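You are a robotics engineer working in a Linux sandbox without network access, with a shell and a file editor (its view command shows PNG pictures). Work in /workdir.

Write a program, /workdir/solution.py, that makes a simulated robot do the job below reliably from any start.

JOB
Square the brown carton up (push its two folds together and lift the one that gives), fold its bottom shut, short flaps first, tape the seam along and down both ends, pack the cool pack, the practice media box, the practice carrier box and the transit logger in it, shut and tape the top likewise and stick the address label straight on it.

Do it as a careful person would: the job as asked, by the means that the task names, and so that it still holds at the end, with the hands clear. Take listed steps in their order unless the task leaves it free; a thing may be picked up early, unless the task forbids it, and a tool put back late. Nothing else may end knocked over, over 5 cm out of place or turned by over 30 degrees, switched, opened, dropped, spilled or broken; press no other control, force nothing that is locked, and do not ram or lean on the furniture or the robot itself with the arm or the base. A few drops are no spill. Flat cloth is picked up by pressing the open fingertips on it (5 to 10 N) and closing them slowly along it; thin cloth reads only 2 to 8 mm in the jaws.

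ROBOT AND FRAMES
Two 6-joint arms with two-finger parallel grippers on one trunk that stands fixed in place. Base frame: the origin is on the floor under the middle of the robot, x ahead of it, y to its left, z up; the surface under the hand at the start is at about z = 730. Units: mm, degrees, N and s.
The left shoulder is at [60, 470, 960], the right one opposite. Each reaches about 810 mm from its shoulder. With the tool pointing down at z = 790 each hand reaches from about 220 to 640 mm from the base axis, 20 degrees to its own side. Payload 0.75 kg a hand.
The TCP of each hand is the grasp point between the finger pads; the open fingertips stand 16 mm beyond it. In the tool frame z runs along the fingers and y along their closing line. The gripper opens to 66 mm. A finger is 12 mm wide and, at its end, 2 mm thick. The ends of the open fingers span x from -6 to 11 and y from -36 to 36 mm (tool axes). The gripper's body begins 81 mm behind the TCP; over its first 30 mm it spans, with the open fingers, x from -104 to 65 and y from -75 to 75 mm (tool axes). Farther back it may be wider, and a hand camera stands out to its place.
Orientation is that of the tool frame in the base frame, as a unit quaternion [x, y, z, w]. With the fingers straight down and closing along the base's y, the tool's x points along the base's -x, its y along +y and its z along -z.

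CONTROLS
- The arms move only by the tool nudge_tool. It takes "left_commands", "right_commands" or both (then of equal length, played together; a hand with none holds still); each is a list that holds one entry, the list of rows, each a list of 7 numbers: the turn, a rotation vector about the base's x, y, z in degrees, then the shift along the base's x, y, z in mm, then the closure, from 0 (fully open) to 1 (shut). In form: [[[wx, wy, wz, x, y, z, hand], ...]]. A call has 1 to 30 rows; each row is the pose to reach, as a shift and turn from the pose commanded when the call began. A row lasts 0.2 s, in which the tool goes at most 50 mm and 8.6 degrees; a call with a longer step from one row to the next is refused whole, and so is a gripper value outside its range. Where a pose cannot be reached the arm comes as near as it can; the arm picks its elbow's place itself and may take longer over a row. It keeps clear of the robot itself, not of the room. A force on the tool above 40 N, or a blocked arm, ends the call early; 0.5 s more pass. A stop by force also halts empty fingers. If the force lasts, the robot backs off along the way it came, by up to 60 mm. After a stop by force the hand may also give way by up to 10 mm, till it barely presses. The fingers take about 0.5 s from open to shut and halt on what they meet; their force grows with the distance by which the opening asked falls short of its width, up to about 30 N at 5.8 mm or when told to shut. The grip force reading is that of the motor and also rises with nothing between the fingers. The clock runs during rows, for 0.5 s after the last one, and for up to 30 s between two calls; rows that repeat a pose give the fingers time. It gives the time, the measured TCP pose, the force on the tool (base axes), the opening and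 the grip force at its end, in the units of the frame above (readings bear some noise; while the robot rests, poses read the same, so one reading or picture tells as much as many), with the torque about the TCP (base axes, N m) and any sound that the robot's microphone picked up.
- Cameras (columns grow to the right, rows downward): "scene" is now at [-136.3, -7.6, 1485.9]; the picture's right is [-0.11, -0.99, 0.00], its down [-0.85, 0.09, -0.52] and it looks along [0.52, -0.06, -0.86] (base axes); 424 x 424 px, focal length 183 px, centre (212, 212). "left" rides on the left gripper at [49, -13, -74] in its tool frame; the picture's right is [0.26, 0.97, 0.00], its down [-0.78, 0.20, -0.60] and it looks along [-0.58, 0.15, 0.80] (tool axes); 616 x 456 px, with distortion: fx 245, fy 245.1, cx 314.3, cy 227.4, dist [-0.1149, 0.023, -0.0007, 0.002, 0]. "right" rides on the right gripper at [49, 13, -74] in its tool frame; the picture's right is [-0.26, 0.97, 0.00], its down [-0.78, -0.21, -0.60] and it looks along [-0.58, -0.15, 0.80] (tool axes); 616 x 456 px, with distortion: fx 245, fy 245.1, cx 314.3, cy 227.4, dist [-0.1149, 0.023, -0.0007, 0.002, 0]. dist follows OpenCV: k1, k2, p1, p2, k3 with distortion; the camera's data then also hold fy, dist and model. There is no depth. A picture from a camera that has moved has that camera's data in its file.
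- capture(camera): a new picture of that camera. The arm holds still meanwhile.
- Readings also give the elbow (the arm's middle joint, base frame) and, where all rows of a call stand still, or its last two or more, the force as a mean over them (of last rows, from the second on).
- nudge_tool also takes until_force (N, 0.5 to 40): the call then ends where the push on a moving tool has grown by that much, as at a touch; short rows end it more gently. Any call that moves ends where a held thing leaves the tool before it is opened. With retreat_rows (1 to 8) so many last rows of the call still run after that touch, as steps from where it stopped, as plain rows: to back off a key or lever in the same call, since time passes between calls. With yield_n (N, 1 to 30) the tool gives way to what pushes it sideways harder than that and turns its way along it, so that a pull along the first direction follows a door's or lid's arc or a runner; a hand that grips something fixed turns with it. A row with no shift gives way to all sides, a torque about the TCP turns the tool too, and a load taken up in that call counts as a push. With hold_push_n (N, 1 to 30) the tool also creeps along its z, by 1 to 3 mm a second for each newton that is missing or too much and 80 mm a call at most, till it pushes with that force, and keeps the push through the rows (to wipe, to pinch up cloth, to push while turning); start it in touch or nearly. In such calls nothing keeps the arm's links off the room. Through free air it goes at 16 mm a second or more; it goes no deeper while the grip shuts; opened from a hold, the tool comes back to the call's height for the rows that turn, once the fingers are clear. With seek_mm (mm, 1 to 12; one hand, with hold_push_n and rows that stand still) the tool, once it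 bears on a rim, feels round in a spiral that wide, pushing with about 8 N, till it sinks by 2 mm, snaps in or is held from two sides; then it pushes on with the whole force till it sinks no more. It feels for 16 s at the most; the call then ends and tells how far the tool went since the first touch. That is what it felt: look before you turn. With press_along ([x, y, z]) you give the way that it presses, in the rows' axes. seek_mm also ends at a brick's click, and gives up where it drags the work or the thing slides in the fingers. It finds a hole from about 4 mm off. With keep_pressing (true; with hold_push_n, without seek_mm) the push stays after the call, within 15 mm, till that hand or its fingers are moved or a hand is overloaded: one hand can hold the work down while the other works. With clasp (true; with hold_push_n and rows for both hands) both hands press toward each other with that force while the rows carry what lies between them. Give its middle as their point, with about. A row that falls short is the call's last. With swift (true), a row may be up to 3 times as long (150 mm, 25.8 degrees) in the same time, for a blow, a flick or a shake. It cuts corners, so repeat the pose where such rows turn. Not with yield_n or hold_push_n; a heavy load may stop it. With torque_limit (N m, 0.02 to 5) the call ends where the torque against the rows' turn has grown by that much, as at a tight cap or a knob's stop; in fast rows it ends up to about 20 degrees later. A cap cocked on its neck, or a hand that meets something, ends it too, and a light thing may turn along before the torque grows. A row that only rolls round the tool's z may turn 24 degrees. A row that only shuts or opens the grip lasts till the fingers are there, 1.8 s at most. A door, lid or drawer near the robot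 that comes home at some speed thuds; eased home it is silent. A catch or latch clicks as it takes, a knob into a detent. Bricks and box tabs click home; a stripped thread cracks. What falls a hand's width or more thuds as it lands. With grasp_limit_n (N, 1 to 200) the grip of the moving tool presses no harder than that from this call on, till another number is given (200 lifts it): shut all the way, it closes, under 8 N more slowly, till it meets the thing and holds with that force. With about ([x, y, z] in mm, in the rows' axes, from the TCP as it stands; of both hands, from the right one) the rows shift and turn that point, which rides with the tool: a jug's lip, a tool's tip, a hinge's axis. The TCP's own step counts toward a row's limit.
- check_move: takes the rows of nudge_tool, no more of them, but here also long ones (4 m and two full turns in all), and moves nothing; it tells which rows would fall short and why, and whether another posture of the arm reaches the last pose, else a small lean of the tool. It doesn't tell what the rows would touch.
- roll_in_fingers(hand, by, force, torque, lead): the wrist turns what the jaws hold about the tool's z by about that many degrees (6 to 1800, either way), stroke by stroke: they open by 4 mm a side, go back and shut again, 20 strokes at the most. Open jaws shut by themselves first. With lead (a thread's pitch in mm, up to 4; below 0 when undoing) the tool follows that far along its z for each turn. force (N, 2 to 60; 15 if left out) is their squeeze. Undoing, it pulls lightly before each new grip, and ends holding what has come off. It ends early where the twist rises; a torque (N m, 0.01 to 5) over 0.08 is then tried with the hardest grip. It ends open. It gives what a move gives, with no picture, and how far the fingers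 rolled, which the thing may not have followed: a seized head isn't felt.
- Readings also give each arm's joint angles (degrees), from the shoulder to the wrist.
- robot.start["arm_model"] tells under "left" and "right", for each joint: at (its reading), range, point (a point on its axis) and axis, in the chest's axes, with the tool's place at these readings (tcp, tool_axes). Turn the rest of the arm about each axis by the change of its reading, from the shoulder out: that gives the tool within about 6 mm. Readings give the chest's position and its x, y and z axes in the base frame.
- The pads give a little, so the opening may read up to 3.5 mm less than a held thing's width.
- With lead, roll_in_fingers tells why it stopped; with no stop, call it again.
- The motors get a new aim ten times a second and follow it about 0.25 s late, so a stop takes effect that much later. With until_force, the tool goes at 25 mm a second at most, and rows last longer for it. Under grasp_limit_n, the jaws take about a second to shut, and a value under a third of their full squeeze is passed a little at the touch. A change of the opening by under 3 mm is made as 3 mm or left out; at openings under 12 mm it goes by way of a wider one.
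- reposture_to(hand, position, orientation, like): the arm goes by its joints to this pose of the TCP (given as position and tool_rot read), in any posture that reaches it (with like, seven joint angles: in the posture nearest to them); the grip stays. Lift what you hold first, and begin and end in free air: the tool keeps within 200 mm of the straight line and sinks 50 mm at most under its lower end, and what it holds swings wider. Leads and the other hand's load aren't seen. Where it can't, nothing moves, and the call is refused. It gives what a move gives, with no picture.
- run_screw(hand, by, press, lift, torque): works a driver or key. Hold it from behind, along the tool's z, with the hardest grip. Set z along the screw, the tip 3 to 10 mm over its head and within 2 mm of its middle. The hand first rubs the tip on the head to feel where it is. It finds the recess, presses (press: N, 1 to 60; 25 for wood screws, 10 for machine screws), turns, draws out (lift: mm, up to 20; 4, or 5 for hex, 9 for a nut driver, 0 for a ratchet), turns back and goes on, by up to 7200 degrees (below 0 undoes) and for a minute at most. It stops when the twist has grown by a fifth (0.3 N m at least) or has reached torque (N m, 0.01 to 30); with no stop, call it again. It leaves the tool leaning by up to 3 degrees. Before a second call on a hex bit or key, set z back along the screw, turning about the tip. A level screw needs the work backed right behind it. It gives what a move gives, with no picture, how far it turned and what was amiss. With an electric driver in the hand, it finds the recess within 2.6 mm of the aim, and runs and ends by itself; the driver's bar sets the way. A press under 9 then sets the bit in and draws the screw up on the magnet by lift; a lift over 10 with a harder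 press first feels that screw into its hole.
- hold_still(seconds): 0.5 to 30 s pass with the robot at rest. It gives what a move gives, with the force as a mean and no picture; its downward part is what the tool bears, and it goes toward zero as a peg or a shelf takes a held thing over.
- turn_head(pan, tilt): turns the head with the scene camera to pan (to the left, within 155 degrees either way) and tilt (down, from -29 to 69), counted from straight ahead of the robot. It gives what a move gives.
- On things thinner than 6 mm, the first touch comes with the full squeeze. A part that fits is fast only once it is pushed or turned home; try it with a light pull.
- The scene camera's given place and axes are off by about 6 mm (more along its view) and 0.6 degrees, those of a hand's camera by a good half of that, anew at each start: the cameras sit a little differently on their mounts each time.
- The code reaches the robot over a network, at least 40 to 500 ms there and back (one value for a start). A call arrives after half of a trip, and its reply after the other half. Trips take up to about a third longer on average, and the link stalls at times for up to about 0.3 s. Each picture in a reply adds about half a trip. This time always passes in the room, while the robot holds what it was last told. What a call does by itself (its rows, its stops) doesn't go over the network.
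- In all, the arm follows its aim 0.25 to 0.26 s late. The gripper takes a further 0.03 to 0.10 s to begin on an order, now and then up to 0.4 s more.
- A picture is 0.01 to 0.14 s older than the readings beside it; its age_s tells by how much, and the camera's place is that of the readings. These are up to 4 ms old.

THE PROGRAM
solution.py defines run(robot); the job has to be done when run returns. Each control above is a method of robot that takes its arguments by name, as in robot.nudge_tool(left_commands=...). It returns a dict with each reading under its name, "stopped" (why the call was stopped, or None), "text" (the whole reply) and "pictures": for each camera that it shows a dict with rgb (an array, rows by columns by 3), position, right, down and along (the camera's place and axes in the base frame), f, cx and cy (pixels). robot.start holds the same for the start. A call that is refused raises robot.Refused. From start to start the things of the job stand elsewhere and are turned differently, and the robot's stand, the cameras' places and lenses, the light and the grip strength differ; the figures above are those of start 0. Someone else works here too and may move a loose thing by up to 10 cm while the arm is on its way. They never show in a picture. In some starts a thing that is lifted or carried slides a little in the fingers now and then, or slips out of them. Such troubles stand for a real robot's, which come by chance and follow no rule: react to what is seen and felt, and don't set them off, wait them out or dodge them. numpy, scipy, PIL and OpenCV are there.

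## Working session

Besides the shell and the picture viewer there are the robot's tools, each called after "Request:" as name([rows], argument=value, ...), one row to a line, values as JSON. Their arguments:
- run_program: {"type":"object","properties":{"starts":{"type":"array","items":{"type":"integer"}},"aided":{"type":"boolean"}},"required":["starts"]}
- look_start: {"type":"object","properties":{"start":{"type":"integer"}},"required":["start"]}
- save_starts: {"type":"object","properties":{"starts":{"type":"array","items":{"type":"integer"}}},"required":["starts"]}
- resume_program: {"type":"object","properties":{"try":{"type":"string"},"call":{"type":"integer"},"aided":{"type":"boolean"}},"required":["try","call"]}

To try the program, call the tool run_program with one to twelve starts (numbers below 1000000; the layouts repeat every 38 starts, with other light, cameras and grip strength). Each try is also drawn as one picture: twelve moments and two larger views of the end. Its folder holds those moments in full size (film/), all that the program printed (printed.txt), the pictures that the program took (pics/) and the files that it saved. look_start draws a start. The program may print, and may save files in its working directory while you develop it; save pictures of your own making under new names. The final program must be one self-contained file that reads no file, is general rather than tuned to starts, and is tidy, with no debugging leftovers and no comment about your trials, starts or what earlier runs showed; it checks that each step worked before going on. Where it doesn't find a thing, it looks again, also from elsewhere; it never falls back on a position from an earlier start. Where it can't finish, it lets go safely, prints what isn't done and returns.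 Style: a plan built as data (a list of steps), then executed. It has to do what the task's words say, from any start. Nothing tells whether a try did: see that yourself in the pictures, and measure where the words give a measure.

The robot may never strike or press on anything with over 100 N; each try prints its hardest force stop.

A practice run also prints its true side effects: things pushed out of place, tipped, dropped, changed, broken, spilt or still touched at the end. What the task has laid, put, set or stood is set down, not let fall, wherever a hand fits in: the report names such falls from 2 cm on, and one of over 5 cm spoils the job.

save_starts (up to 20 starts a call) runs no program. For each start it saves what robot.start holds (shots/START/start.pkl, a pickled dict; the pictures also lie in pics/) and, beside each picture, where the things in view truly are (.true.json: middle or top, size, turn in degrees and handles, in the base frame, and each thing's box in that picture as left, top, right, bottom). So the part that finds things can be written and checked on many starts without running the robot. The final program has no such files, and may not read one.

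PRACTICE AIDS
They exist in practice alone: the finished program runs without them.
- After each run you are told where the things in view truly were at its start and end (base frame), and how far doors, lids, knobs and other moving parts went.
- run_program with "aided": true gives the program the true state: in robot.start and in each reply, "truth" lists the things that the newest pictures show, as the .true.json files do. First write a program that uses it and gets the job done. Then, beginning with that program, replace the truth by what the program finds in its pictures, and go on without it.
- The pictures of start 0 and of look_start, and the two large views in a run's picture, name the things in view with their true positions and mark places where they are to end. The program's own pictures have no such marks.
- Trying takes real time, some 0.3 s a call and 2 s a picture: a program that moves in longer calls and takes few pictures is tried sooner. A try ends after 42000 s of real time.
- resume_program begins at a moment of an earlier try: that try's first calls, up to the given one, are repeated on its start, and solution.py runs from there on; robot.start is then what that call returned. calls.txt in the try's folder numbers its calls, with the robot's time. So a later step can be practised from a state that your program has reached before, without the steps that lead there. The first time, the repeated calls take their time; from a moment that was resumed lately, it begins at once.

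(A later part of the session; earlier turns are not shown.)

```bash
cd /workdir && cat src/d_rig.py src/z_plan.py
```

```text
# ---------------------------------------------------------------- the robot

ROOM = Place(0, 0, 0)
TABLE_TOP = Block(ROOM, (0, -999, -99), (999, 999, 0))
STAND_PLATE = Block(ROOM, (-999, -595, 30), (180, 595, 103))


class Rig:
    """Moves the arms and takes pictures. A station is a dict that gives a Pose for each arm that is to move."""

    def __init__(self, robot):
        self.robot = robot
        self.left, self.right = self.arms = Arm("left"), Arm("right")
        self.cameras = {arm: Camera(arm.name, arm) for arm in self.arms}
        self.cameras["scene"] = Camera("scene")
        self.heard = ""
        self.reply = None
        self.read(robot.start)
        for arm in self.arms:
            arm.find_aim()
            arm.start_afresh(OPEN)

    def read(self, reply):
        self.reply = reply
        self.heard += "".join(f" {value}" for key, value in reply.items() if "sound" in key or "heard" in key)
        for arm in self.arms:
            arm.read(reply)

    def look(self, *cameras):
        cameras = [self.cameras[key] for key in cameras]
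        return [View(camera, self.robot.capture(camera=camera.name)["pictures"][camera.name]) for camera in cameras]

    def play(self, track, **options):
        """Send a track (for each row, each arm's aim and closure) to the robot."""
        while track:
            origin = {arm: arm.pose(arm.aim) for arm in track[0]}
            last, rows, sent = dict(origin), {arm: [] for arm in origin}, []
            while track and len(sent) < 30:
                poses = {arm: arm.pose(*order) for arm, order in track[0].items()}
                if any(norm(pose.p - last[arm].p) > 49 or norm(turn_of(pose.R @ last[arm].R.T)) > 8.4
                       for arm, pose in poses.items()):
                    track.insert(0, {arm: ((arm.aim + aim) / 2, grip) for arm, (aim, grip) in track[0].items()})
                    continue
                for arm, pose in poses.items():
                    row = (*turn_of(pose.R @ origin[arm].R.T), *(pose.p - origin[arm].p), pose.grip)
                    rows[arm].append([float(value) for value in row])
                    arm.aim = track[0][arm][0]
                last = poses
                sent.append(track.pop(0))
            self.read(self.robot.nudge_tool(**{arm.name + "_commands": [rows[arm]] for arm in rows}, **options))
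            stopped = self.reply["stopped"] or ""
            if stopped or "short by" in self.reply["text"]:
                for arm in self.arms:
                    arm.find_aim()
                losers = [arm for arm in self.arms if len(arm.carried) and f"{arm.name} hand): the held thing left" in stopped]
                for arm in losers:
                    arm.load, arm.carried = NO_LOAD
                if "the held thing left" in stopped and not losers:
                    done = np.argmin([sum(norm(aim - arm.aim) for arm, (aim, _) in row.items()) for row in sent])
                    track = sent[done:] + track
                    continue
                if stopped or track or max(norm(arm.pose(arm.aim).p - last[arm].p) for arm in rows) > 15:
                    for arm in self.arms:
                        arm.start_afresh(arm.goal.grip)
                    kind = Overload if "force" in stopped and not losers else Trouble
                    raise kind(stopped.split(";")[0].split(" (the")[0] or "a pose was out of reach")

    def move(self, *stations, speed=30.0, turn=6.0, hold=0, **options):
        """Go through the stations on straight lines, at speed mm and turn degrees a row at the most."""
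        arms = [arm for arm in self.arms if any(arm in station for station in stations)]
        track = []
        for station in stations:
            legs = {arm: (arm.goal, station.get(arm, arm.goal)) for arm in arms}
            turns = {arm: turn_of(b.R @ a.R.T) for arm, (a, b) in legs.items()}
            rows = max(max(norm(b.p - a.p + 1.2 * (b.force - a.force)) / speed, norm(turns[arm]) / turn)
                       for arm, (a, b) in legs.items())
            for share in np.linspace(0, 1, int(rows + 0.999) + 1 + (rows < 0.001))[1:]:
                track.append({})
                for arm, (a, b) in legs.items():
                    pose = Pose(a.p + (b.p - a.p) * share, rotation(turns[arm] * share) @ a.R,
                                a.grip if b.grip is None else b.grip, a.force + (b.force - a.force) * share,
                                b.lever if b.force.any() else a.lever)
                    track[-1][arm] = arm.command(arm.joints(pose, arm.goal_q), pose)
        self.play(track + track[-1:] * hold, **options)

    def settle(self, *arms, within=2.0, tries=3):
        """Take up what the soft joints have left of the last move. For hands in free air only."""
        for _ in range(tries):
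            row = {}
            for arm in arms:
                if arm.miss() > within:
                    miss = np.clip(arm.goal_q - arm.q, -2, 2)
                    miss *= abs(miss) > 0.07
                    arm.bias = np.clip(arm.bias + miss, -2, 2)
                    arm.slack = np.where(miss * arm.slack < 0, 0.6 * np.sign(miss), arm.slack)
                    row[arm] = arm.command(arm.goal_q, arm.goal)
            if not row:
                return
            self.play([row])

    def bear_down(self, arm):
        """Press harder till the hand is as low as it should be. Gives what it still lacks."""
        for _ in range(3):
            lack = arm.now.p[2] - arm.goal.p[2]
            if lack > 3.5:
                self.move({arm: arm.goal._replace(force=arm.goal.force - Z * min(0.5 * lack, 2.5))})
        return arm.now.p[2] - arm.goal.p[2]

    def route(self, arm, end, obstacles):
        """A way through joint space to end that keeps the hand off the obstacles and off the other hand."""
        other = self.arms[arm is self.left]
        other_hand = other.surface(other.goal)[::5]

        def clearance(q):
            points = arm.surface(arm.pose(q))
            between = np.linalg.norm(points[::5, None] - other_hand, axis=2).min() - 45
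            gaps = between, STAND_PLATE.gap(points) - 25, *(block.gap(points) for block in [TABLE_TOP, *obstacles])
            return np.minimum(gaps, 30)

        def raised(q, by):
            return q - vec(0, by, 0, 0, 0, 0)

        def worst(way):
            return min((clearance(q) - enough).min()
                       for a, b in zip(way, way[1:]) for q in np.linspace(a, b, int(abs(a - b).max() / 7) + 3))

        start = arm.goal_q
        enough = np.minimum(clearance(start), clearance(end)) - 3
        rated = []
        for first, last in ((0, 0), (0, 12), (12, 0), (12, 12), (0, 25), (25, 0), (25, 25), (40, 40)):
            way = [start, raised(start, first), raised(end, last), end]
            rated.append((worst(way), way))
            if rated[-1][0] >= 0:
                break
        return max(rated, key=lambda entry: entry[0])[1]

    def travel(self, station, obstacles, speed=42.0, turn=7.5):
        """Go to a station through joint space, round the obstacles."""
        ways = {}
        for arm, pose in station.items():
            way = self.route(arm, arm.joints(pose), obstacles)
            way = np.vstack([np.linspace(a, b, 25) for a, b in zip(way, way[1:])])
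            poses = [arm.pose(q) for q in way]
            steps = [max(norm(a.p - b.p) / speed, norm(turn_of(a.R @ b.R.T)) / turn, abs(change).max() / 10, 1e-6)
                     for a, b, change in zip(poses, poses[1:], np.diff(way, axis=0))]
            ways[arm] = way, np.cumsum([0, *steps])
            arm.bias = arm.bias * 0.5
        rows = int(max(marks[-1] for _, marks in ways.values())) + 2
        pace = np.cumsum([min(1, 0.35 * min(row + 1, rows + 1 - row)) for row in range(rows + 1)])
        track = [{} for _ in pace]
        for arm, (way, marks) in ways.items():
            grip = arm.goal.grip if station[arm].grip is None else station[arm].grip
            for row, share in zip(track, pace / pace[-1]):
                q = vec(*(np.interp(share * marks[-1], marks, joint) for joint in way.T))
                row[arm] = arm.command(q, arm.pose(q, grip))
        self.play(track)
        for arm in station:
            arm.refine_aim()


# ---------------------------------------------------------------- the plan

def stand_back(job):
    job.park(*job.rig.arms)


Step = namedtuple("Step", "name action arguments tries", defaults=((), 3))
PLAN = [
    Step("calibrate and find the things", survey),
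    Step("open the flat carton", open_up, tries=5),
    Step("square it up", square_up),
    Step("stand it bottom up", stand_up),
    Step("fold the short bottom flaps", fold_short_flaps),
    Step("fold the far bottom flap", fold_far_flap),
    Step("fold the near bottom flap", fold_near_flap),
    Step("tape the bottom", tape_seam, tries=5),
    Step("turn the carton over", turn_over),
    Step("spread the top flaps", spread_flaps),
    Step("pack the cool pack", pack, (COOL_PACK, 50, 7, 0, -14)),
    Step("pack the practice media box", pack, (MEDIA_BOX, -55, 7, 25, 15)),
    Step("pack the practice carrier box", pack, (CARRIER_BOX, 50, 7 + COOL_PACK.height, 0, -14)),
    Step("pack the transit logger", pack, (LOGGER, -52, 7 + MEDIA_BOX.height, 25, 12)),
    Step("fold the short top flaps", fold_short_flaps),
    Step("fold the far top flap", fold_far_flap),
    Step("fold the near top flap", fold_near_flap),
    Step("tape the top", tape_seam, tries=5),
    Step("stick the address label on", stick_label),
    Step("smooth the label down", smooth_label, tries=2),
    Step("take the hands clear", stand_back),
]


def let_go(job):
    """Put down what the hands hold and take them clear of the work."""
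    rig = job.rig
    for arm, (thing, place, pose) in list(job.held.items()):
        if not len(arm.carried) or thing is not LABEL and arm.gap < 8:
            x, y, _ = ZERO if thing is LABEL else arm.now.p - pose.p
            job.places[thing] = place._replace(x=place.x + x, y=place.y + y)
            job.gun_fell |= thing is GUN
            arm.load, arm.carried = NO_LOAD
            del job.held[arm]
    grips = {arm: SHUT if arm in job.held else min(arm.goal.grip, closure(arm.gap + 12)) for arm in rig.arms}
    rig.move({arm: arm.now.gripping(grips[arm]) for arm in rig.arms}, speed=8)
    rig.move({arm: arm.goal.shifted(Z * 8 - arm.goal.R[:, 2] * 25) for arm in rig.arms}, speed=8)
    rig.move({arm: arm.goal.shifted(Z * np.clip(1000 - arm.goal.p[2], 0, 90) + Y * 25 * arm.side) for arm in rig.arms}, speed=15)
    for arm, (thing, *_) in list(job.held.items()):
        if thing is not LABEL:
            put_back(job, arm)
    job.park(*rig.arms)
    if job.gun_fell:
        fetch_fallen_gun(job)


def take_stock(job):
    """See what has become of the carton."""
    if job.box:
        job.box = job.box.fitted(job.rig.look("scene", *job.rig.arms), shear=4)[0]
        if not job.box.pitch and not job.held:
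            inspect(job)


def succeeds(name, action, *arguments):
    try:
        action(*arguments)
    except Exception as trouble:  # whatever has gone wrong, the hands have to let go
        print(f"{name}: {trouble}")
        return False
    return True


def recover(job):
    if any(succeeds("letting go", let_go, job) for _ in range(3)):
        succeeds("looking again", take_stock, job)


def perform(job, step):
    for job.attempt in range(step.tries):
        if succeeds(step.name, step.action, job, *step.arguments):
            return True
        recover(job)
    return False


def run(robot):
    job = Job(robot)
    for index, step in enumerate(PLAN):
        if not perform(job, step):
            succeeds("putting the label back", return_label, job)
            succeeds("standing back", stand_back, job)
            print("Not done:", "; ".join(step.name for step in PLAN[index:]))
            return
    print("Done.")
```

```bash
cd /workdir && cat src/a_base.py src/f_job.py
```

```text
"""Erect, fill, tape and label a carton with a two-armed robot. Units: mm, degrees, N."""
import contextlib
import itertools
from collections import namedtuple

import cv2
import numpy as np
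from scipy.optimize import least_squares
from scipy.spatial.transform import Rotation


class Trouble(Exception):
    """A step did not turn out as it should."""


class Overload(Trouble):
    """The robot ended a move because of the force that it read."""


# ---------------------------------------------------------------- geometry

X, Y, Z = np.eye(3)
ZERO = np.zeros(3)
TABLE = 730.0
FINGER = 16.0
OPEN, SHUT = 0.0, 1.0


def vec(*values):
    return np.array(values, float)


def norm(v):
    return float(np.linalg.norm(v))


def unit(v):
    return np.asarray(v, float) / max(norm(v), 1e-9)


def cos_sin(angle):
    return np.cos(np.radians(angle)), np.sin(np.radians(angle))


def bearing(y, x):
    return np.degrees(np.arctan2(y, x))


def rot_x(angle):
    c, s = cos_sin(angle)
    return np.array([[1, 0, 0], [0, c, -s], [0, s, c]])


def rot_y(angle):
    c, s = cos_sin(angle)
    return np.array([[c, 0, s], [0, 1, 0], [-s, 0, c]])


def rot_z(angle):
    c, s = cos_sin(angle)
    return np.array([[c, -s, 0], [s, c, 0], [0, 0, 1]])


def rotation(turn):
    return cv2.Rodrigues(np.radians(np.asarray(turn, float)))[0]


def turn_of(R):
    return np.degrees(Rotation.from_matrix(R).as_rotvec())


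def frame(z, x):
    """Axes with the given z and an x as near as can be to the given one."""
    z = unit(z)
    y = unit(np.cross(z, x))
    return np.column_stack([np.cross(y, z), y, z])


def corners(low, high):
    return np.array(list(itertools.product(*zip(low, high))), float)


def skin(low, high, pitch=18):
    """Points spread over the surface of an axis-aligned block."""
    axes = [np.linspace(a, b, int(abs(b - a) / pitch) + 2) for a, b in zip(low, high)]
    points = np.array(list(itertools.product(*axes)))
    return points[(np.isclose(points, low) | np.isclose(points, high)).any(1)]


class Place(namedtuple("Place", "x y yaw z", defaults=(0.0,))):
    """A level frame, z above the table."""

    @property
    def R(self):
        return rot_z(self.yaw)

    def world(self, points):
        return np.asarray(points, float) @ self.R.T + (self.x, self.y, TABLE + self.z)

    def local(self, points):
        return (points - self.world(ZERO)) @ self.R

    def tip(self, point, R, force=ZERO, grip=OPEN, finger=0):
        """The pose with the fingertips (or one finger's, -1 or 1) at a point, all given in this frame."""
        return self.pose(point, R, vec(0, 34 * finger, FINGER), force, grip)

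    def pose(self, point, R, lever=ZERO, force=ZERO, grip=None):
        """The pose that brings the lever's end, which rides with the tool, to a point and pushes there."""
        return Pose(self.world(point - R @ lever), self.R @ R, grip, self.R @ force, lever)

    def toward(self, other, share):
        return Place(*(a + (b - a) * share for a, b in zip(self, other)))

    def aligned(self, other):
        """Turned by half turns, to lie most like the other."""
        return self._replace(yaw=self.yaw - 180 * round((self.yaw - other.yaw) / 180))

    def distance(self, other):
        return np.hypot(self.x - other.x, self.y - other.y) + 100 * np.radians(abs(self.aligned(other).yaw - other.yaw))


class Block(namedtuple("Block", "place low high")):
    """An obstacle, given by two corners in a frame on the table."""

    def gap(self, points):
        local = self.place.local(points)
        outside = np.maximum(vec(*self.low) - local, local - self.high)
        return (np.linalg.norm(np.maximum(outside, 0), axis=1) + np.minimum(outside.max(1), 0)).min()


class Pose(namedtuple("Pose", "p R grip force lever", defaults=(None, ZERO, ZERO))):
    """A pose of the TCP, the closure, and the force that the tool is to exert at a point in tool axes."""

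    @property
    def tip(self):
        return self.p + self.R[:, 2] * FINGER

    def shifted(self, shift):
        return Pose(self.p + shift, self.R, self.grip, ZERO, self.lever)

    def gripping(self, grip):
        return self._replace(grip=grip)


DOWN = frame(-Z, -X)


def sideways(arm, lean):
    """A hand that leans toward its own side, with its closing line along x."""
    return rot_x(-arm.side * lean) @ rot_z(90 * arm.side) @ DOWN


def closure(opening):
    return max(0.0, 1 - opening / 66)


# ---------------------------------------------------------------- one arm

UPPER_ARM, FOREARM, HAND, ELBOW_KINK = 305.9, 300.0, 199.7, 11.25
JOINT_RANGE = np.array([[-175, 175], [-104, 70], [ELBOW_KINK + 5, 178], [-175, 175], [-105, 126], [-175, 175]])
JOINT_STIFFNESS = vec(70, 170, 190, 65, 90, 30)  # N m per radian
JOINT_FRICTION = vec(0.15, 0.72, 0.42, 0.33, 0.33, 0.25)  # degrees by which a moving joint trails
JOINT_SAG = vec(0, 0.13, 0.11, 0.5, 0.5, 1.3)  # degrees per N m of the arm's own weight
NO_LOAD = (0.0, ZERO), np.zeros((0, 3))
HAND_BODY = np.vstack([skin((-32, -75, -110), (32, 75, -81)), skin((-104, -22, -130), (-32, 22, -85)),
                       skin((32, -31, -100), (65, 31, -70)), skin((-35, -35, -235), (35, 35, -110), 40)])


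def hand_points(grip):
    """Points on the hand's surface, in tool axes."""
    half = 33 * (1 - grip)
    sections = [(FINGER, -6, 11, 2.5), (-2, -12, 15, 8), (-20, -17, 20, 14), (-38, -23, 24, 19), (-58, -28, 28, 26)]
    fingers = [(x, side * (half + y), z) for z, back, front, thick in sections
               for x in (back, 2, front) for y in (0, thick) for side in (1, -1)]
    return np.vstack([fingers, HAND_BODY])


class Arm:
    """Kinematics, calibration and servo model of one arm. Its joint angles and poses are the true ones."""

    def __init__(self, name):
        self.name = name
        self.side = 1 if name == "left" else -1
        self.shoulder = self.given_shoulder = vec(60, 470 * self.side, 960)
        self.tilt = np.eye(3)
        self.encoder_error = np.zeros(6)
        self.slack = np.zeros(6)
        self.bias = np.zeros(6)
        self.load, self.carried = NO_LOAD  # weight and where it acts, and points on the carried thing, in tool axes
        self.q = self.now = self.gap = self.wrench = None  # as measured
        self.goal = self.goal_q = None  # as wanted
        self.drive = self.aim = None  # as told to the motors, without and with the allowance for friction
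        self.doubt = 1.0  # how far the aim is in doubt, from 0 to 1

    def chain(self, q):
        """The TCP's position and axes, and each joint's axis and a point on it."""
        s = -self.side
        waist = self.tilt @ rot_z(s * q[0])
        forearm = waist @ rot_y(q[1] + q[2])
        rolled = forearm @ rot_z(s * q[3])
        R = rolled @ rot_y(q[4]) @ rot_z(s * q[5])
        elbow = self.shoulder + (waist @ rot_y(q[1] + ELBOW_KINK))[:, 2] * UPPER_ARM
        wrist = elbow + forearm[:, 2] * FOREARM
        axes = np.array([s * Z, waist[:, 1], waist[:, 1], s * forearm[:, 2], rolled[:, 1], s * R[:, 2]])
        return wrist + R[:, 2] * HAND, R, axes, np.array([self.shoulder, self.shoulder, elbow, elbow, wrist, wrist])

    def pose(self, q, grip=None):
        return Pose(*self.chain(q)[:2], grip)

    def joints(self, pose, near=None):
        """Joint angles for a pose: the wrist bent its usual way, or whichever way lies nearer to near."""
        s = -self.side
        wrist = (pose.p - pose.R[:, 2] * HAND - self.shoulder) @ self.tilt
        waist = bearing(wrist[1], wrist[0])
        cosine = (wrist @ wrist - UPPER_ARM ** 2 - FOREARM ** 2) / (2 * UPPER_ARM * FOREARM)
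        elbow = np.degrees(np.arccos(np.clip(cosine, -1, 0.985)))
        c, n = cos_sin(elbow)
        lean = bearing(np.hypot(*wrist[:2]), wrist[2]) - bearing(FOREARM * n, UPPER_ARM + FOREARM * c)
        M = (self.tilt @ rot_z(waist) @ rot_y(lean + elbow)).T @ pose.R
        bend = np.degrees(np.arccos(np.clip(M[2, 2], -1, 1)))
        ways = [vec(s * waist, lean - ELBOW_KINK, elbow + ELBOW_KINK, s * bearing(w * M[1, 2], w * M[0, 2]),
                    w * bend, s * bearing(w * M[2, 1], -w * M[2, 0])) for w in (1, -1)]
        return ways[0] if near is None else min(ways, key=lambda q: abs(q - near).sum())

    def margin(self, q):
        """Degrees to the nearest joint limit, or to a stretched arm."""
        read = q - self.encoder_error
        return min((read - JOINT_RANGE[:, 0]).min(), (JOINT_RANGE[:, 1] - read).min(), q[2] - ELBOW_KINK - 16)

    def give(self, q, force=ZERO, lever=ZERO):
        """How far the motors' aims must lie beyond q to bear the arm and its load and to exert the force."""
        p, R, axes, pivots = self.chain(q)
        shoulder, elbow, wrist = pivots[::2]

        def torque(point, push):
            return (np.cross(point - pivots, push) * axes).sum(1) / 1000

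        masses = ((1, 0.79, shoulder + 0.74 * (elbow - shoulder)), (3, 0.73, elbow + 0.62 * (wrist - elbow)),
                  (5, 0.91, wrist + R @ vec(-16, 0, 93)))
        weight = sum(torque(point, Z * 9.81 * mass) * (np.arange(6) <= joint) for joint, mass, point in masses)
        effort = torque(p + R @ lever, force) + torque(p + R @ self.load[1], Z * self.load[0])
        return JOINT_SAG * weight + np.degrees(effort / JOINT_STIFFNESS)

    def mounted(self, p, R):
        """A pose as the robot gives it, moved along with the error of the arm's mount."""
        return Pose(self.shoulder + self.tilt @ (p - self.given_shoulder), self.tilt @ R)

    def read(self, reply):
        pose = self.mounted(reply[self.name + "_position"], Rotation.from_quat(reply[self.name + "_tool_rot"]).as_matrix())
        self.q = self.joints(pose, np.delete(vec(*reply[self.name + "_joint angles"]), 2)) + self.encoder_error
        self.gap = reply[self.name + "_finger_gap"]
        self.now = self.pose(self.q, closure(self.gap))
        self.wrench = vec(*reply[self.name + "_ft_force"], *reply[self.name + "_moment"])

    def find_aim(self):
        """Work out the motors' present aims from the torque that they make."""
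        p, _, axes, pivots = self.chain(self.q - self.encoder_error)
        torque = ((np.cross(p - pivots, self.wrench[:3]) / 1000 + self.wrench[3:]) * axes).sum(1)
        unloaded = self.give(self.q, -Z * self.load[0], self.load[1])
        self.aim = self.q - self.encoder_error + unloaded - np.degrees(torque / JOINT_STIFFNESS)
        self.doubt = 0.9

    def refine_aim(self):
        """After a long move through free air, what the arm has missed tells where its aim truly is."""
        self.aim = self.aim + self.doubt * np.clip(self.q - self.goal_q - self.bias, -2, 2)
        self.doubt = max(self.doubt / (1 + self.doubt), 0.1)

    def start_afresh(self, grip):
        self.goal, self.goal_q = self.now.gripping(grip), self.q
        self.drive = self.q - self.encoder_error + self.give(self.q)

    def command(self, q, pose):
        """The motors' aims and the closure that bring the arm to q and have it do what the pose says."""
        drive = q - self.encoder_error + self.give(q, pose.force, pose.lever)
        self.slack = np.clip(self.slack + (drive - self.drive) / 0.15, -1, 1)
        self.drive, self.goal, self.goal_q = drive, pose, q
        return np.clip(drive + self.slack * JOINT_FRICTION + self.bias, *JOINT_RANGE.T), pose.grip

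    def miss(self):
        """How far the fingertips and the carried thing are from where they should be."""
        points = np.vstack([corners((0, -35, FINGER), (0, 35, FINGER)), self.carried])
        return np.linalg.norm(points @ (self.now.R - self.goal.R).T + self.now.p - self.goal.p, axis=1).max()

    def surface(self, pose):
        """Points on the hand and on what it carries."""
        return np.vstack([hand_points(pose.grip or OPEN), self.carried]) @ pose.R.T + pose.p


# ---------------------------------------------------------------- what is known, and keeping it up to date

LEAFLET_ZONE = Block(ROOM, (665, -420, 0), (999, 330, 275))
CALIBRATION_POSTURES = (((55, 10, 60, 5, 80, 45), (50, -10, 60, -20, 85, 95)),
                        ((50, -10, 125, -40, 45, -20), (60, -5, 140, -95, 70, 45)),
                        ((35, 5, 70, 0, 65, -10), (55, 0, 130, -65, 60, 60)),
                        ((15, -20, 125, 45, 35, -10), (40, 15, 70, -20, 45, 55)),
                        ((-10, -20, 110, 70, 80, 15), (10, -15, 80, 0, 70, 25)),
                        ((-5, 5, 60, 55, 105, 20), (10, -25, 120, 55, 70, 20)))
LOOKOUTS = {"left": (((330, 380, 1080), (430, 280, 740)), ((400, 290, 1100), (470, 110, 740)), ((380, 520, 1060), (400, 450, 740))),
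            "right": (((330, -470, 1080), (420, -440, 760)), ((400, -380, 1100), (450, -260, 740)), ((360, -620, 1060), (380, -580, 780)))}


class Job:
    """The robot, and where the things are."""

    def __init__(self, robot):
        self.rig = Rig(robot)
        self.places = {}
        self.box = None
        self.held = {}  # for each arm that holds something, how to put it down again
        self.moved_aside = set()
        self.attempt = 0
        self.taped = False  # whether tape holds the upper flaps shut
        self.gun_fell = False
        self.heap = 0  # how much higher than planned things may lie in the carton
        self.flat_spot = self.folding_spot = self.table_edge = self.gun_home = self.gun = None

    def obstacles(self, but=None):
        blocks = [block for thing, place in self.places.items() if thing is not but for block in thing.blocks(place)]
        return [LEAFLET_ZONE, *blocks] + ([self.box.block()] if self.box else [])

    def travel(self, station, **pace):
        self.rig.travel(station, self.obstacles(), **pace)

    def park(self, *arms, lookout=0):
        poses = {arm: camera_at(arm, *np.array(LOOKOUTS[arm.name][lookout]), Y * arm.side) for arm in arms}
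        self.travel({arm: pose.gripping(SHUT if arm in self.held else OPEN) for arm, pose in poses.items()})

    def find(self, thing, *arms, retreat=()):
        """Look for a thing from where the hands are and, if need be, from elsewhere."""
        for lookout in (None, 1, 2, 0):
            if lookout == 1:
                self.rig.move(*retreat, speed=20)
            if lookout is not None:
                self.park(*arms, lookout=lookout)
            place = locate(thing, self.rig.look("scene", *arms), self.places.get(thing))
            if place:
                self.places[thing] = place
                return place
        raise Trouble(f"the {thing.name} is not to be seen")

    def see_box(self, **steps):
        box, agreement = self.box.fitted(self.rig.look("scene", *(arm for arm in self.rig.arms if arm not in self.held)), **steps)
        if agreement < 0.78:
            raise Trouble("the carton does not stand as it should")
        self.box = box
        return box

    def approach(self, thing, *stations, within=2.0, **steps):
        """Go up to a thing (None is the opened carton) by way of stations, each a function of the thing's place.

        The thing is looked at from each station. If it has been moved, the hands go back and begin anew.
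        """
        for _ in range(5):
            trail = []
            for station in stations:
                before = self.places[thing] if thing else self.box
                poses = station(before)
                if trail:
                    self.rig.move(poses, speed=20 if len(trail) == 1 else 10)
                else:
                    self.travel(poses)
                now = self.find(thing, *poses, retreat=trail[::-1]) if thing else self.see_box(**steps)
                there = all(norm(arm.goal.p - pose.p) < 20 for arm, pose in poses.items())
                if not there or Place(*now[:3]).distance(Place(*before[:3])) > (12 if trail else 25):
                    break
                if trail:
                    if any(arm.miss() > 12 for arm in poses):
                        raise Trouble("something is in the hands' way")
                    self.rig.settle(*poses, within=within, tries=2)
                trail.append(poses)
            else:
                return now
            if there:
                self.rig.move(*trail[::-1], speed=20)
        raise Trouble("things keep moving")


def survey(job):
    rig = job.rig
    views = rig.look(*rig.arms)
    for postures in CALIBRATION_POSTURES:
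        rig.travel({arm: arm.pose(vec(*q), OPEN) for arm, q in zip(rig.arms, postures)}, [])
        views += rig.look(*rig.arms)
    half_view = bearing(200, rig.robot.start["pictures"]["scene"]["f"])
    rig.read(rig.robot.turn_head(pan=-5, tilt=float(71 - half_view)))  # the lens resolves best near its edge
    job.park(*rig.arms)
    views += rig.look("scene", *rig.arms)
    if calibrate(list(rig.cameras.values()), views) > 0.6:
        raise Trouble("the cameras do not agree")
    for arm in rig.arms:
        arm.read(rig.reply)
        arm.start_afresh(OPEN)
    for view in views[-3:]:
        view.camera.white = table_colour(view)
    for thing, arm in [(FLAT, rig.left), (GUN, rig.right), (LABEL, rig.right), *((item, rig.left) for item in ITEMS)]:
        job.places[thing] = locate(thing, [view for view in views[-3:] if view.camera.arm in (arm, None)]) or job.find(thing, arm)
    choose_spots(job)


def choose_spots(job):
    job.gun_home = job.places[GUN]
    roll = job.gun_home.world(GUN_HUB)
    job.flat_spot = Place(390, max(roll[1] + 363, -45), 0)
    job.folding_spot = Place(365, max(job.flat_spot.y - 25, -40), 3)
    job.table_edge = max(job.places[item].y + item.width / 2 for item in ITEMS) + 35


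# ---------------------------------------------------------------- handling the things to pack

Grasp = namedtuple("Grasp", "turn lean offset")  # about the vertical, about the closing line, and along the item


def hand_on(item, place, grasp, roll=0.0):
    R = rot_y(roll) @ rot_x(-grasp.lean) @ rot_z(-90) @ DOWN
    point = (0, grasp.offset, min(max(item.height, 22), 32))
    return place._replace(yaw=place.yaw + grasp.turn).pose(point, R, grip=closure(item.width + 14))


def easiest(job, item, choices):
    """Of pairs of place and grasp, the one that leaves the left hand most room: that room, the pair, the hand's pose."""
    arm, blocks, rated = job.rig.left, job.obstacles(but=item), []
    for (place, grasp), roll in itertools.product(choices, (0, 12, -12)):
        pose = hand_on(item, place, grasp, roll)
        points = hand_points(pose.grip) @ pose.R.T + pose.p
        reach = min(min(arm.margin(q), q[4] - 14) for q in (arm.joints(pose), arm.joints(pose.shifted(Z * 75)))) - 3
        room = min(8, reach, STAND_PLATE.gap(points) - 28, *(block.gap(points) + 3 for block in blocks))
        rated.append((room - 0.3 * abs(roll) - 0.05 * abs(grasp.lean) + 0.01 * reach, room, place, grasp, pose))
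    return max(rated, key=lambda entry: entry[0])[1:]


def pick(job, item, grasps):
    """Take an item off the table with the left hand. Gives the grasp used."""
    rig, arm = job.rig, job.rig.left
    first = grasp = None

    def above(place):
        nonlocal first, grasp
        _, first, grasp, pose = easiest(job, item, [(place, choice) for choice in grasps])
        return {arm: pose.shifted(Z * 75)}

    def lower(by):
        return lambda place: {arm: easiest(job, item, [(place.aligned(first), grasp)])[3].shifted(Z * by)}

    place = job.approach(item, above, lower(32), lower(0))
    pose = arm.goal
    rig.move({arm: pose.gripping(SHUT)}, hold=4, grasp_limit_n=10)
    check_hold(arm, item)
    del job.places[item]
    job.held[arm] = item, place, pose
    arm.carried = (place.world(corners(*item.bulk[0])) - pose.p) @ pose.R
    arm.load = (1.0, ZERO)
    rig.move({arm: arm.goal.shifted(Z * 75)}, speed=15)
    check_hold(arm, item)
    return grasp


def check_hold(arm, item):
    if not -6 < arm.gap - item.width < 4:
        raise Trouble(f"the {item.name} is not squarely in the fingers")


def set_down(job, arm, pose):
    """Lower what the hand holds from just above the pose, let go and rise."""
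    rig = job.rig
    rig.move({arm: pose.shifted(Z * 14).gripping(SHUT)}, speed=14)
    rig.settle(arm, tries=2)
    rig.move({arm: pose.gripping(SHUT)}, speed=5)
    del job.held[arm]
    arm.load, arm.carried = NO_LOAD
    rig.move({arm: pose}, hold=2, grasp_limit_n=200)
    rig.move({arm: pose.shifted(Z * 75)}, speed=18)


def footprint(item, place):
    return place.world(skin(*item.bulk[0], pitch=25))


def move_aside(job, item, keep_clear):
    """Put an item on a free and handy part of the table."""
    others = job.obstacles(but=item)

    def room(place):
        points = footprint(item, place)
        gaps = [min(block.gap(points) for block in others) - 18, min(block.gap(points) for block in keep_clear),
                job.table_edge - points[:, 1].max(), points[:, 0].min() - 270]
        return min(*gaps, 20) + 0.1 * min(gaps[0], 40) - 0.01 * abs(place.x - 420)

    spots = itertools.product(range(310, 571, 20), range(230, int(job.table_edge), 15), (0, 45, 90, 135))
    spots = sorted(itertools.starmap(Place, spots), key=room)[-4:]
    grasp = pick(job, item, [Grasp(turn, lean, 0) for turn in (90, -90) for lean in (0, 15, -15, 30, -30)])
    _, spot, _, pose = easiest(job, item, [(spot._replace(yaw=spot.yaw + turn), grasp) for spot in spots for turn in (0, 180)])
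    job.travel({job.rig.left: pose.shifted(Z * 65).gripping(SHUT)}, speed=30)
    check_hold(job.rig.left, item)
    set_down(job, job.rig.left, pose)
    job.places[item] = spot
    job.moved_aside.add(item)


def working_room(job):
    """Where the carton and the left hand need to be."""
    y = job.flat_spot.y
    return [Block(ROOM, (0, -300, -50), (540, max(y + 175, 200), 300)), Block(ROOM, (0, -300, 28), (500, y + 310, 300)),
            Block(ROOM, (305, -300, 16), (420, job.folding_spot.y + 275, 300))]


def clear_room(job):
    keep_clear = working_room(job) + [Block(place, (-135, -258, -50), (135, 120, 99)) for place in sliding_way(job)[1:]]
    for item in sorted(ITEMS, key=lambda item: -item.height):
        depth = -min(block.gap(footprint(item, job.places[item])) for block in keep_clear)
        if depth > (25 if item in job.moved_aside else 4):
            move_aside(job, item, keep_clear)


def pack(job, item, y, floor, lean, offset):
    """Put an item into the carton, y along it and floor above the table."""
    rig, arm = job.rig, job.rig.left
    grasps = [Grasp(turn, lean, offset) for turn in (90, -90)]
    if job.attempt and (job.box.holds(job.places[item], 22) or job.box.holds(job.find(item, arm))):
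        del job.places[item]
        job.heap = 14
        return
    floor += job.heap
    if easiest(job, item, [(job.places[item], grasp) for grasp in grasps])[0] < 0:
        move_aside(job, item, working_room(job)[:1])
    pick(job, item, grasps)

    def inside(box, lift=0.0, tip=0.0):
        pose = hand_on(item, Place(*box.middle.world((0, y, 0))[:2], box.yaw, floor), Grasp(0, lean + tip, offset))
        return pose.shifted(Z * lift).gripping(SHUT) if lift else pose

    over = 222 - floor
    box = job.approach(None, lambda box: {arm: inside(box, over, 12)}, near=8, far=8)
    check_hold(arm, item)
    rig.move({arm: inside(box, over - 45, 4)}, speed=20)
    rig.settle(arm)
    rig.move({arm: inside(box, 60)}, speed=20)
    pose = inside(box)
    set_down(job, arm, pose)
    rig.move({arm: inside(box, over - 45, 4).gripping(pose.grip)}, {arm: inside(box, over, 12).gripping(pose.grip)})
```

```bash
cd /workdir && cat dev/addon.py src/mk.py dev/tq.sh dev/ed.py; cat dev/dw2.py
```

```text
# ======== DEV ADD-ON
import pickle,time,sys,base64,zlib
np.set_printoptions(precision=1,suppress=True,linewidth=220,legacy='1.21')
def I(v): return '['+' '.join('%d'%round(x) for x in np.ravel(v))+']'
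def log(*a):
    with open('log.txt','a') as f: print(*a,file=f)
def caller():
    f=sys._getframe(2)
    while f.f_code.co_name in('travel','approach','park','<lambda>','wrapped','move','settle','find','see_box','lay','<dictcomp>','<listcomp>'): f=f.f_back
    return f.f_code.co_name,f.f_lineno
def true_box(T):
    th=[180-t['now'] if 'back' in n else t['now'] for n,t in T.items() if n.endswith('wall')]; th=th[0] if th else 90
    c,s=cos_sin(th); M={'front':vec(0,75*c,-75*s-1.75),'back':vec(0,-75*c,75*s+1.75),'left':vec(0,110+1.75*s,1.75*c),'right':vec(0,-110-1.75*s,-1.75*c)}; A=[];B=[]
    for n,t in T.items():
        w=n.split()
        if n=='brown carton': A.append(M['front']); B.append(t['centre'])
        elif w[-1]=='wall': A.append(M[w[2]]); B.append(t['centre'])
        elif w[-1]=='flap': A.append(M[w[2]]+X*(1 if w[3]=='top' else -1)*(50.75 if w[2] in('front','back') else 47)); B.append(t['pivot'])
    if len(A)<3: return '?'
    A=np.array(A);B=SPY.mine(np.array(B,float)); R=Rotation.align_vectors(B-B.mean(0),A-A.mean(0))[0].as_matrix(); O=B.mean(0)-R@A.mean(0)-Z*TABLE
    fl=' '.join(''.join(w[0] for w in n.split()[2:4])+'%d'%t['now'] for n,t in sorted(T.items(),key=lambda a:a[0].split()[::-1]) if 'flap' in n and abs(t['now'])>2.5)
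    yaw=bearing(-R[0,1],R[1,1]); u=rot_z(-yaw)@R[:,0]
    return f"T{I((*O[:2],yaw,O[2]))} p{bearing(-u[2],u[0]):.0f} r{R[2,1]*57.3:.0f} s{th-90:.0f} {fl}"
def true_place(thing,T,raw=False):
    n={GUN:'blue tape gun',FLAT:'brown carton'}.get(thing,thing.name); t=T.get(n)
    if not t: return None
    p=vec(*(t['handles'][0] if thing is GUN else t['centre'])); yaw=t['yaw']+90*(thing in(LABEL,FLAT))
    return p if raw else vec(*SPY.mine(p)[:2],yaw+SPY.yaw,p[2]-TABLE,t['tilt'])
class Spy:
    def __init__(s,robot): s.r=robot; s.start=robot.start; s.Refused=robot.Refused; s.n=0; s.T={}; s.all={}; s.yaw=0; s.shift=ZERO; s.clock=0
    def mine(s,p): return p@rot_z(s.yaw).T+s.shift
    def __getattr__(s,name):
        def call(**k):
            s.n+=1; o=getattr(s.r,name)(**k)
            if name=='capture': s.T.update({t['name']:t for t in o.get('truth',[])}); s.all.update(s.T)
            else: s.T={}; s.clock=o.get('clock',0)
            if o.get('stopped'): log('  STOP',s.n,o['stopped'][:400])
            for l in o['text'].splitlines():
                if 'short' in l: log('  SHORT',s.n,l[:10],l[50:170])
            return o
        return call
def note(rig,kind):
    fn,line=caller(); job=JOB; F=job.box.rim if job.box and not job.box.pitch and fn not in('pick','take_gun') else job.places.get(FLAT,ROOM) if fn in('buckle','slide_flat') else ROOM
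    heard=rig.heard[HEARD[0]:] if len(rig.heard)>=HEARD[0] else rig.heard; HEARD[0]=len(rig.heard); n=SPY.n; extra=''
    if fn in WATCH and kind=='m':
        SPY.capture(camera='scene'); extra=true_box(SPY.T)
        for a,h in job.held.items():
            t=true_place(h[0],SPY.T); extra+=' held'+I(t) if t is not None else ''
            if h[0] is GUN and t is not None:
                t=SPY.T['blue tape gun']; o,c=(SPY.mine(vec(*p)) for p in (t['handles'][0],t['centre'])); G=a.now.R@GUN_HOLD.T; w=np.degrees(np.cross(unit((93,17.5,0)),unit((c-o)@G)))
                extra='R'+I(job.box.lid.local(c+G@rotation(w)@vec(141,-50.5,0)))+'w'+I(w[1:])+' '+extra
    if GUNS and job.held.get(rig.right,[0])[0] is GUN and job.box: extra='roller'+I(GUNS[-1].roller())+' '+extra
    log(n,'%.0f'%SPY.clock,kind,f'{fn}:{line}',*[a.name[0]+I(F.local(a.now.tip))+'e'+I((a.now.tip-a.goal.tip)@F.R)+('g%.0f'%a.gap if a.gap<64 else '')+('F'+I(a.wrench[:3]) if norm(a.wrench[:3])>22 else '')+('b'+I(a.bias*10) if abs(a.bias[1:3]).max()>.6 else '') for a in rig.arms],heard.strip(),extra)
def wrap(cls,name,after):
    f=getattr(cls,name)
    def wrapped(s,*a,**k):
        r=f(s,*a,**k); after(s,r,*a); return r
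    setattr(cls,name,wrapped)
HEARD=[0]; GUNS=[]; JOB=SPY=None
wrap(Rig,'move',lambda s,r,*a:note(s,'m')); wrap(Rig,'travel',lambda s,r,*a:note(s,'t')); wrap(Rig,'settle',lambda s,r,*a:note(s,'s'))
wrap(Job,'find',lambda s,r,t,*a:log('  find',t.name,I(r[:3]),*['T'+I(p) for p in [true_place(t,SPY.T)] if p is not None]))
wrap(Box,'fitted',lambda s,r,*a:log('  box',I(r[0][:4]),'s%.0f'%r[0].shear,I(r[0][6:10]),'%.2f'%r[1],true_box(SPY.T)))
wrap(HeldGun,'__init__',lambda s,r,*a:GUNS.append(s))
def gun_truth(s,r,*a):
    t=SPY.T.get('blue tape gun'); out=''
    if t:
        o,c=(GUN_HOLD@s.arm.now.R.T@(SPY.mine(vec(*p))-s.arm.now.p) for p in (t['handles'][0],t['centre'])); w=np.degrees(np.cross(unit((93,17.5,0)),unit(c-o))); out='T'+I((*(o+rotation(w)@vec(46,0,0)),*w[1:]))
    log('  gun',vec(*r),I(GUN_HOLD@s.in_tool(GUN_ROLLER,r)-GUN_ROLLER+GUN_GRIP),out)
wrap(HeldGun,'seen_slip',gun_truth)
_lab=see_label
def see_label(job):
    g=label_spot(job.box)
    try: r=_lab(job); log('  label',r); return r
    finally: t=true_place(LABEL,SPY.T); t is None or log('   true',I(g.local(vec(*t[:2],t[3]+TABLE))),'%.1f'%(t[2]-g.yaw),t[4])
_bare=bare_spots
def bare_spots(*a): r=_bare(*a); log('  bare',r); return r
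def keep(rig,views,*a):
    with open('views.pkl','ab') as f:
        for k,v in enumerate(views): pickle.dump((SPY.n-len(views)+1+k,v.camera.name,v.camera.white,v.p,v.R,v.K,v.dist,v.camera.arm and tuple(v.camera.arm.now),dict(SPY.T),SPY.yaw,SPY.shift,JOB.box and tuple(JOB.box),caller()),f)
wrap(Rig,'look',keep)
THINGS={t.name:t for t in (*ITEMS,GUN,LABEL,FLAT)}
def flat(o):
    if isinstance(o,Thing): return ('thing',o.name)
    if isinstance(o,Arm): return ('arm',o.name)
    if isinstance(o,dict): return ('dict',[(flat(k),flat(v)) for k,v in o.items()])
    if isinstance(o,(tuple,list,set)): return (type(o).__name__,[flat(x) for x in o])
    return ('raw',o)
def grow(o):
    k,v=o
    if k=='raw': return v
    if k=='thing': return THINGS[v]
    if k=='arm': return getattr(JOB.rig,v)
    if k=='dict': return {grow(a):grow(b) for a,b in v}
    v=[grow(x) for x in v]; return {'tuple':tuple,'list':list,'set':set}[k](v) if k in('tuple','list','set') else globals()[k](*v)
def holders(): return [JOB,*JOB.rig.arms,*JOB.rig.cameras.values()]
def run(robot):
    global JOB,SPY
    SPY=Spy(robot); JOB=job=Job(SPY); t0=time.time(); first=0
    if STATE:
        name,SPY.n,SPY.yaw,SPY.shift,state=pickle.loads(zlib.decompress(base64.b64decode(STATE))); first=[s.name for s in PLAN].index(FIRST or name)
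        for h,d in zip(holders(),state): vars(h).update(grow(d))
    for i,step in list(enumerate(PLAN+[Step('end',None)]))[first:]:
        if i>first:
            job.rig.read(SPY.hold_still(seconds=.5))
            pickle.dump((step.name,SPY.n,SPY.yaw,SPY.shift,[flat({k:v for k,v in vars(h).items() if k not in('rig','gun')}) for h in holders()]),open(f'ck{i}.pkl','wb'))
        log('==',i,step.name,'call',SPY.n,'clock %.0f'%SPY.clock,time.strftime('%T'))
        if i>LAST or not step.action: break
        def action(*a):
            try: return step.action(*a)
            except Trouble as t: log('!!',t); raise
            except Exception: import traceback; log('!!',traceback.format_exc()); raise
        if not perform(job,step._replace(action=action,tries=min(step.tries,TRIES))): print('GAVE UP at',i); break
        if i==0 and SPY.all:
            P=[(true_place(t,SPY.all,1),p) for t,p in job.places.items()]; A=np.array([a[:2] for a,p in P if a is not None]); B=np.array([p[:2] for a,p in P if a is not None]); a,b=A-A.mean(0),B-B.mean(0)
            SPY.yaw=bearing((a[:,0]*b[:,1]-a[:,1]*b[:,0]).sum(),(a*b).sum()); SPY.shift=vec(*B.mean(0),0)-rot_z(SPY.yaw)@vec(*A.mean(0),0)
            log('frame',SPY.yaw,SPY.shift,*[t.name[-11:]+I(p[:3])+I(p[:2]-true_place(t,SPY.all)[:2]) for t,p in job.places.items() if true_place(t,SPY.all) is not None])
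"""mk.py final | mk.py dev [LAST=n] [TRIES=n] [WATCH=a,b] [CK=runs/NNN_startS/ckI.pkl] [FIRST=name] [EXTRA=file]"""
import sys,glob,base64,zlib,pickle
s=''.join(open(f).read() for f in sorted(glob.glob('/workdir/src/[a-z]_*.py')))
if sys.argv[1]=='dev':
    o=dict(a.split('=') for a in sys.argv[2:]); st=None
    if 'CK' in o: raw=open(o['CK'],'rb').read(); st=base64.b64encode(zlib.compress(raw)); print('resume',pickle.loads(raw)[:2])
    s+=open('/workdir/dev/addon.py').read()+f"LAST={o.get('LAST',99)}; TRIES={o.get('TRIES',9)}; WATCH={o.get('WATCH','').split(',')}; FIRST={o.get('FIRST')!r}; STATE={st!r}\n"
    if 'EXTRA' in o: s+=open(o['EXTRA']).read()
compile(s,'s','exec'); open('/workdir/solution.py','w').write(s)
#!/bin/bash
# usage: tq.sh RUN fromcall tocall
awk -v a=$2 -v b=$3 '/^[0-9]/{on=($1>=a&&$1<=b)} on' /workdir/runs/$1/log.txt | grep -v "^  box" | sed -E 's/^([0-9]+) [0-9]+ [mst] ([a-z_]+):[0-9]*([0-9]{2}) l\[[^r]*r\[[^]]*\]/\1 \2:\3 /; s/T\[([0-9 -]*)\] p.*/B[\1]/; s/b\[[^]]*\]//; s/  +/ /g' | awk '{printf "%s%s", (/^ /?"":"\n"), $0}' | sed -E 's/gun \[([^]]*)\] \[[^]]*\]/gun(\1)/' | cut -c1-${4:-170}; echo
def sub(f,*pairs):
    f='/workdir/'+f; s=open(f).read()
    for a,b in zip(pairs[::2],pairs[1::2]):
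        assert s.count(a)==1,(f,a,s.count(a)); s=s.replace(a,b)
    open(f,'w').write(s)
def between(f,a,b,new):
    f='/workdir/'+f; s=open(f).read(); assert s.count(a)==1,(a,s.count(a)); i=s.index(a); j=s.index(b,i+1) if b else len(s)
    open(f,'w').write(s[:i]+new+s[j:])
import re,sys,glob
for f in sorted(sum((glob.glob(f'/workdir/runs/{r}*/log.txt') for r in sys.argv[1:]),[])):
    L=open(f).read().splitlines(); seq=[]; out=[]
    for l in L+['0 0 m x:1']:
        if not re.match(r'\d',l):
            if 'STOP' in l and seq: seq.append('STOP')
            continue
        if 'down_the_end' in l:
            r=l[l.index(' r['):]; e=re.search(r'e\[(\S+) (\S+) (\S+)\]',r); F=re.search(r'F\[(\S+) (\S+) (\S+?)\]',r); R=re.search(r' R\[(\S+) (\S+) (\S+?)\]',r); b=re.search(r'roller\[(\S+) (\S+) (\S+?)\]',r)
            seq.append(f"{b[2]}{'/%s,%s,%s'%R.groups() if R else ''}e{e[3]}{'F'+F[2] if F else ''}{'*'*r.count('rip')}")
        elif seq: print(f.split('/')[3].replace('_start',':'),*seq[1:7]); seq=[]
```

```bash
cd /workdir && for s in 8 17 56; do echo "--- $s"; grep -n "STOP\|!!" runs/105_start$s/log.txt | cut -c1-260; done; python3 dev/dw2.py 105 | cut -c1-200
```

```text
--- 8
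489:  STOP 660 stopped in row 3 (right hand): the force on the tool passed its limit at 40 N (the readings are from after the stop); the commanded pose is now the measured one
535:!! no tape comes off the gun
544:  STOP 730 stopped in row 3 (right hand): the force on the tool passed its limit at 40 N (the readings are from after the stop); the commanded pose is now the measured one
554:  STOP 744 stopped in row 3 (right hand): the force on the tool passed its limit at 40 N (the readings are from after the stop); the commanded pose is now the measured one
579:!! Traceback (most recent call last):
606:!! Traceback (most recent call last):
633:!! Traceback (most recent call last):
670:!! Traceback (most recent call last):
--- 17
178:  STOP 254 stopped in row 1 (right hand): the force on the tool passed its limit at 40 N (the readings are from after the stop); the commanded pose is now the measured one
179:!! stopped in row 1 (right hand): the force on the tool passed its limit at 40 N
263:  STOP 357 stopped in row 3 (right hand): the force on the tool passed its limit at 40 N (the readings are from after the stop); the commanded pose is now the measured one
264:  STOP 358 stopped in row 5 (right hand): the force on the tool passed its limit at 40 N (the readings are from after the stop); the commanded pose is now the measured one
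300:!! no tape comes off the gun
342:  STOP 476 stopped in row 1 (right hand): the force on the tool passed its limit at 40 N (the readings are from after the stop); the commanded pose is now the measured one
343:!! stopped in row 1 (right hand): the force on the tool passed its limit at 40 N
--- 56
227:!! the tape has gaps
327:  STOP 447 stopped in row 28 (right hand): the arm was blocked (hand on something outside); the commanded pose is now the measured one
105:11 133/3,136,-9e8 124/6,127,-20e-1* 123/4,126,-19e-4F23 122/3,127,-17e-4 119/-2,126,-17e-5 117/-5,125,-17e-4
105:11 132/3,137,-13e7 125/6,128,-17e-1 124/5,128,-17e-3F23 122/1,128,-15e-3F23* 119/-6,127,-54e3***
105:17 133/13,138,-13e10 121/12,126,-34e-13F30 STOP STOP
105:17 130/7,131,-12e9 111/13,112,-18e-3 95/15,96,-12e-1 90/18,92,-15e-2 86/18,88,-11e-1 82/23,84,-10e2
105:17 132/2,136,-20e6 119/4,124,-26e-1 116/2,122,-26e-2 114/0,123,-26e-3 111/-1,124,-56e0**
105:17 134/8,136,-20e2 125/7,126,-23e-7 123/2,125,-22e-8 119/1,124,-21e-7* 116/2,124,-56e-2*
105:39 135/2,141,-13e7 123/3,128,-19e-3F26 123/2,129,-19e-4* 122/1,130,-19e-6 121/-3,128,-18e-7 116/-6,129,-17e-5F25
105:39 132/4,138,-15e7 126/3,130,-16e-1F23 125/3,130,-16e-3F24* 124/1,130,-15e-3F23 121/-5,131,-17e-5 117/-4,130,-16e-4F23
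105:41 133/2,134,-10e5 123/4,128,-16e2 122/1,127,-21e-5F22* 121/0,127,-21e-7 119/-1,128,-22e-7 115/-4,126,-20e-7F21
105:41 134/9,136,-12e7 122/9,125,-19e-1 121/9,125,-18e-2F21 119/6,125,-18e-2* 118/3,126,-50e6**
105:45 135/-1,136,-10e7 125/-2,126,-16e-5F22 125/-3,128,-17e-7 124/-3,126,-15e-8 120/-1,127,-16e-7 114/5,126,-17e-6F23
105:45 134/-7,132,-9e5 128/-7,128,-21e-5 127/-6,128,-22e-8 124/-4,129,-23e-9 121/-1,129,-23e-9 116/2,128,-23e-8*
105:51 132/6,132,-9e8 128/4,131,-19e4F22* 127/2,130,-19e-1 127/3,131,-20e-2 123/1,130,-18e-1 120/0,128,-18e-2F25
105:51 134/7,134,-10e8 128/4,129,-18e1F21* 126/3,130,-19e-2F23 126/2,130,-21e-5 125/1,129,-18e-6 123/3,129,-17e-5
105:53 134/4,137,-10e7 123/7,128,-22e-3 123/9,127,-19e-5 122/4,129,-19e-4* 118/-3,126,-53e2*
105:53 131/0,132,-12e6 123/0,127,-24e3* 122/-2,127,-28e-4F21* 120/0,126,-27e-5 118/-1,126,-27e-6 114/-2,127,-28e-4F21
105:56 132/0,133,-12e6 122/3,123,-16e5 120/1,125,-24e-5* 117/3,124,-23e-5 112/8,124,-26e-4 104/11,124,-53e2*
105:56 135/-6,134,-5e9 124/-5,125,-17e-1F22 123/-3,126,-17e-3 122/-4,125,-17e-5 119/0,124,-18e-5F21 112/3,125,-20e-4F22
105:56 132/-12,130,-7e9 125/-10,125,-14e6 124/-11,124,-18e0 122/-9,125,-19e-1 116/-4,125,-26e-1* 108/3,125,-72e2**
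105:57 136/4,139,-8e10 125/8,129,-19e2 124/8,129,-19e-1F23 123/7,129,-16e0F22 122/8,129,-15e0* 117/-5,127,-56e5**
105:57 136/5,137,-14e6 124/5,128,-17e-1 124/4,129,-19e-5F21 123/3,126,-17e-7* 121/2,127,-51e3**
105:8 134/2,138,-5e9 125/0,132,-22e1F21 124/-2,130,-19e-2 121/-3,132,-20e-3* 119/-3,132,-50e3**
105:8 133/2,139,-14e2 STOP
105:8 136/2,137,-3e10 125/-7,125,-4e8 123/-5,122,-8e9 109/-2,109,-10e-2 94/0,96,-10e-2
105:8 134/0,142,-11e11 115/6,105,10e0
105:9 135/-3,136,-4e10 123/-2,124,-16e-1 120/-4,124,-17e-1 118/-4,124,-18e-4 115/-1,125,-18e-3 110/1,126,-23e-4F22*
105:9 133/10,135,-13e8 122/0,127,-23e-3 119/0,127,-22e-2 117/-1,128,-22e-3 112/-3,127,-24e-2* 106/-3,128,-55e4*
```

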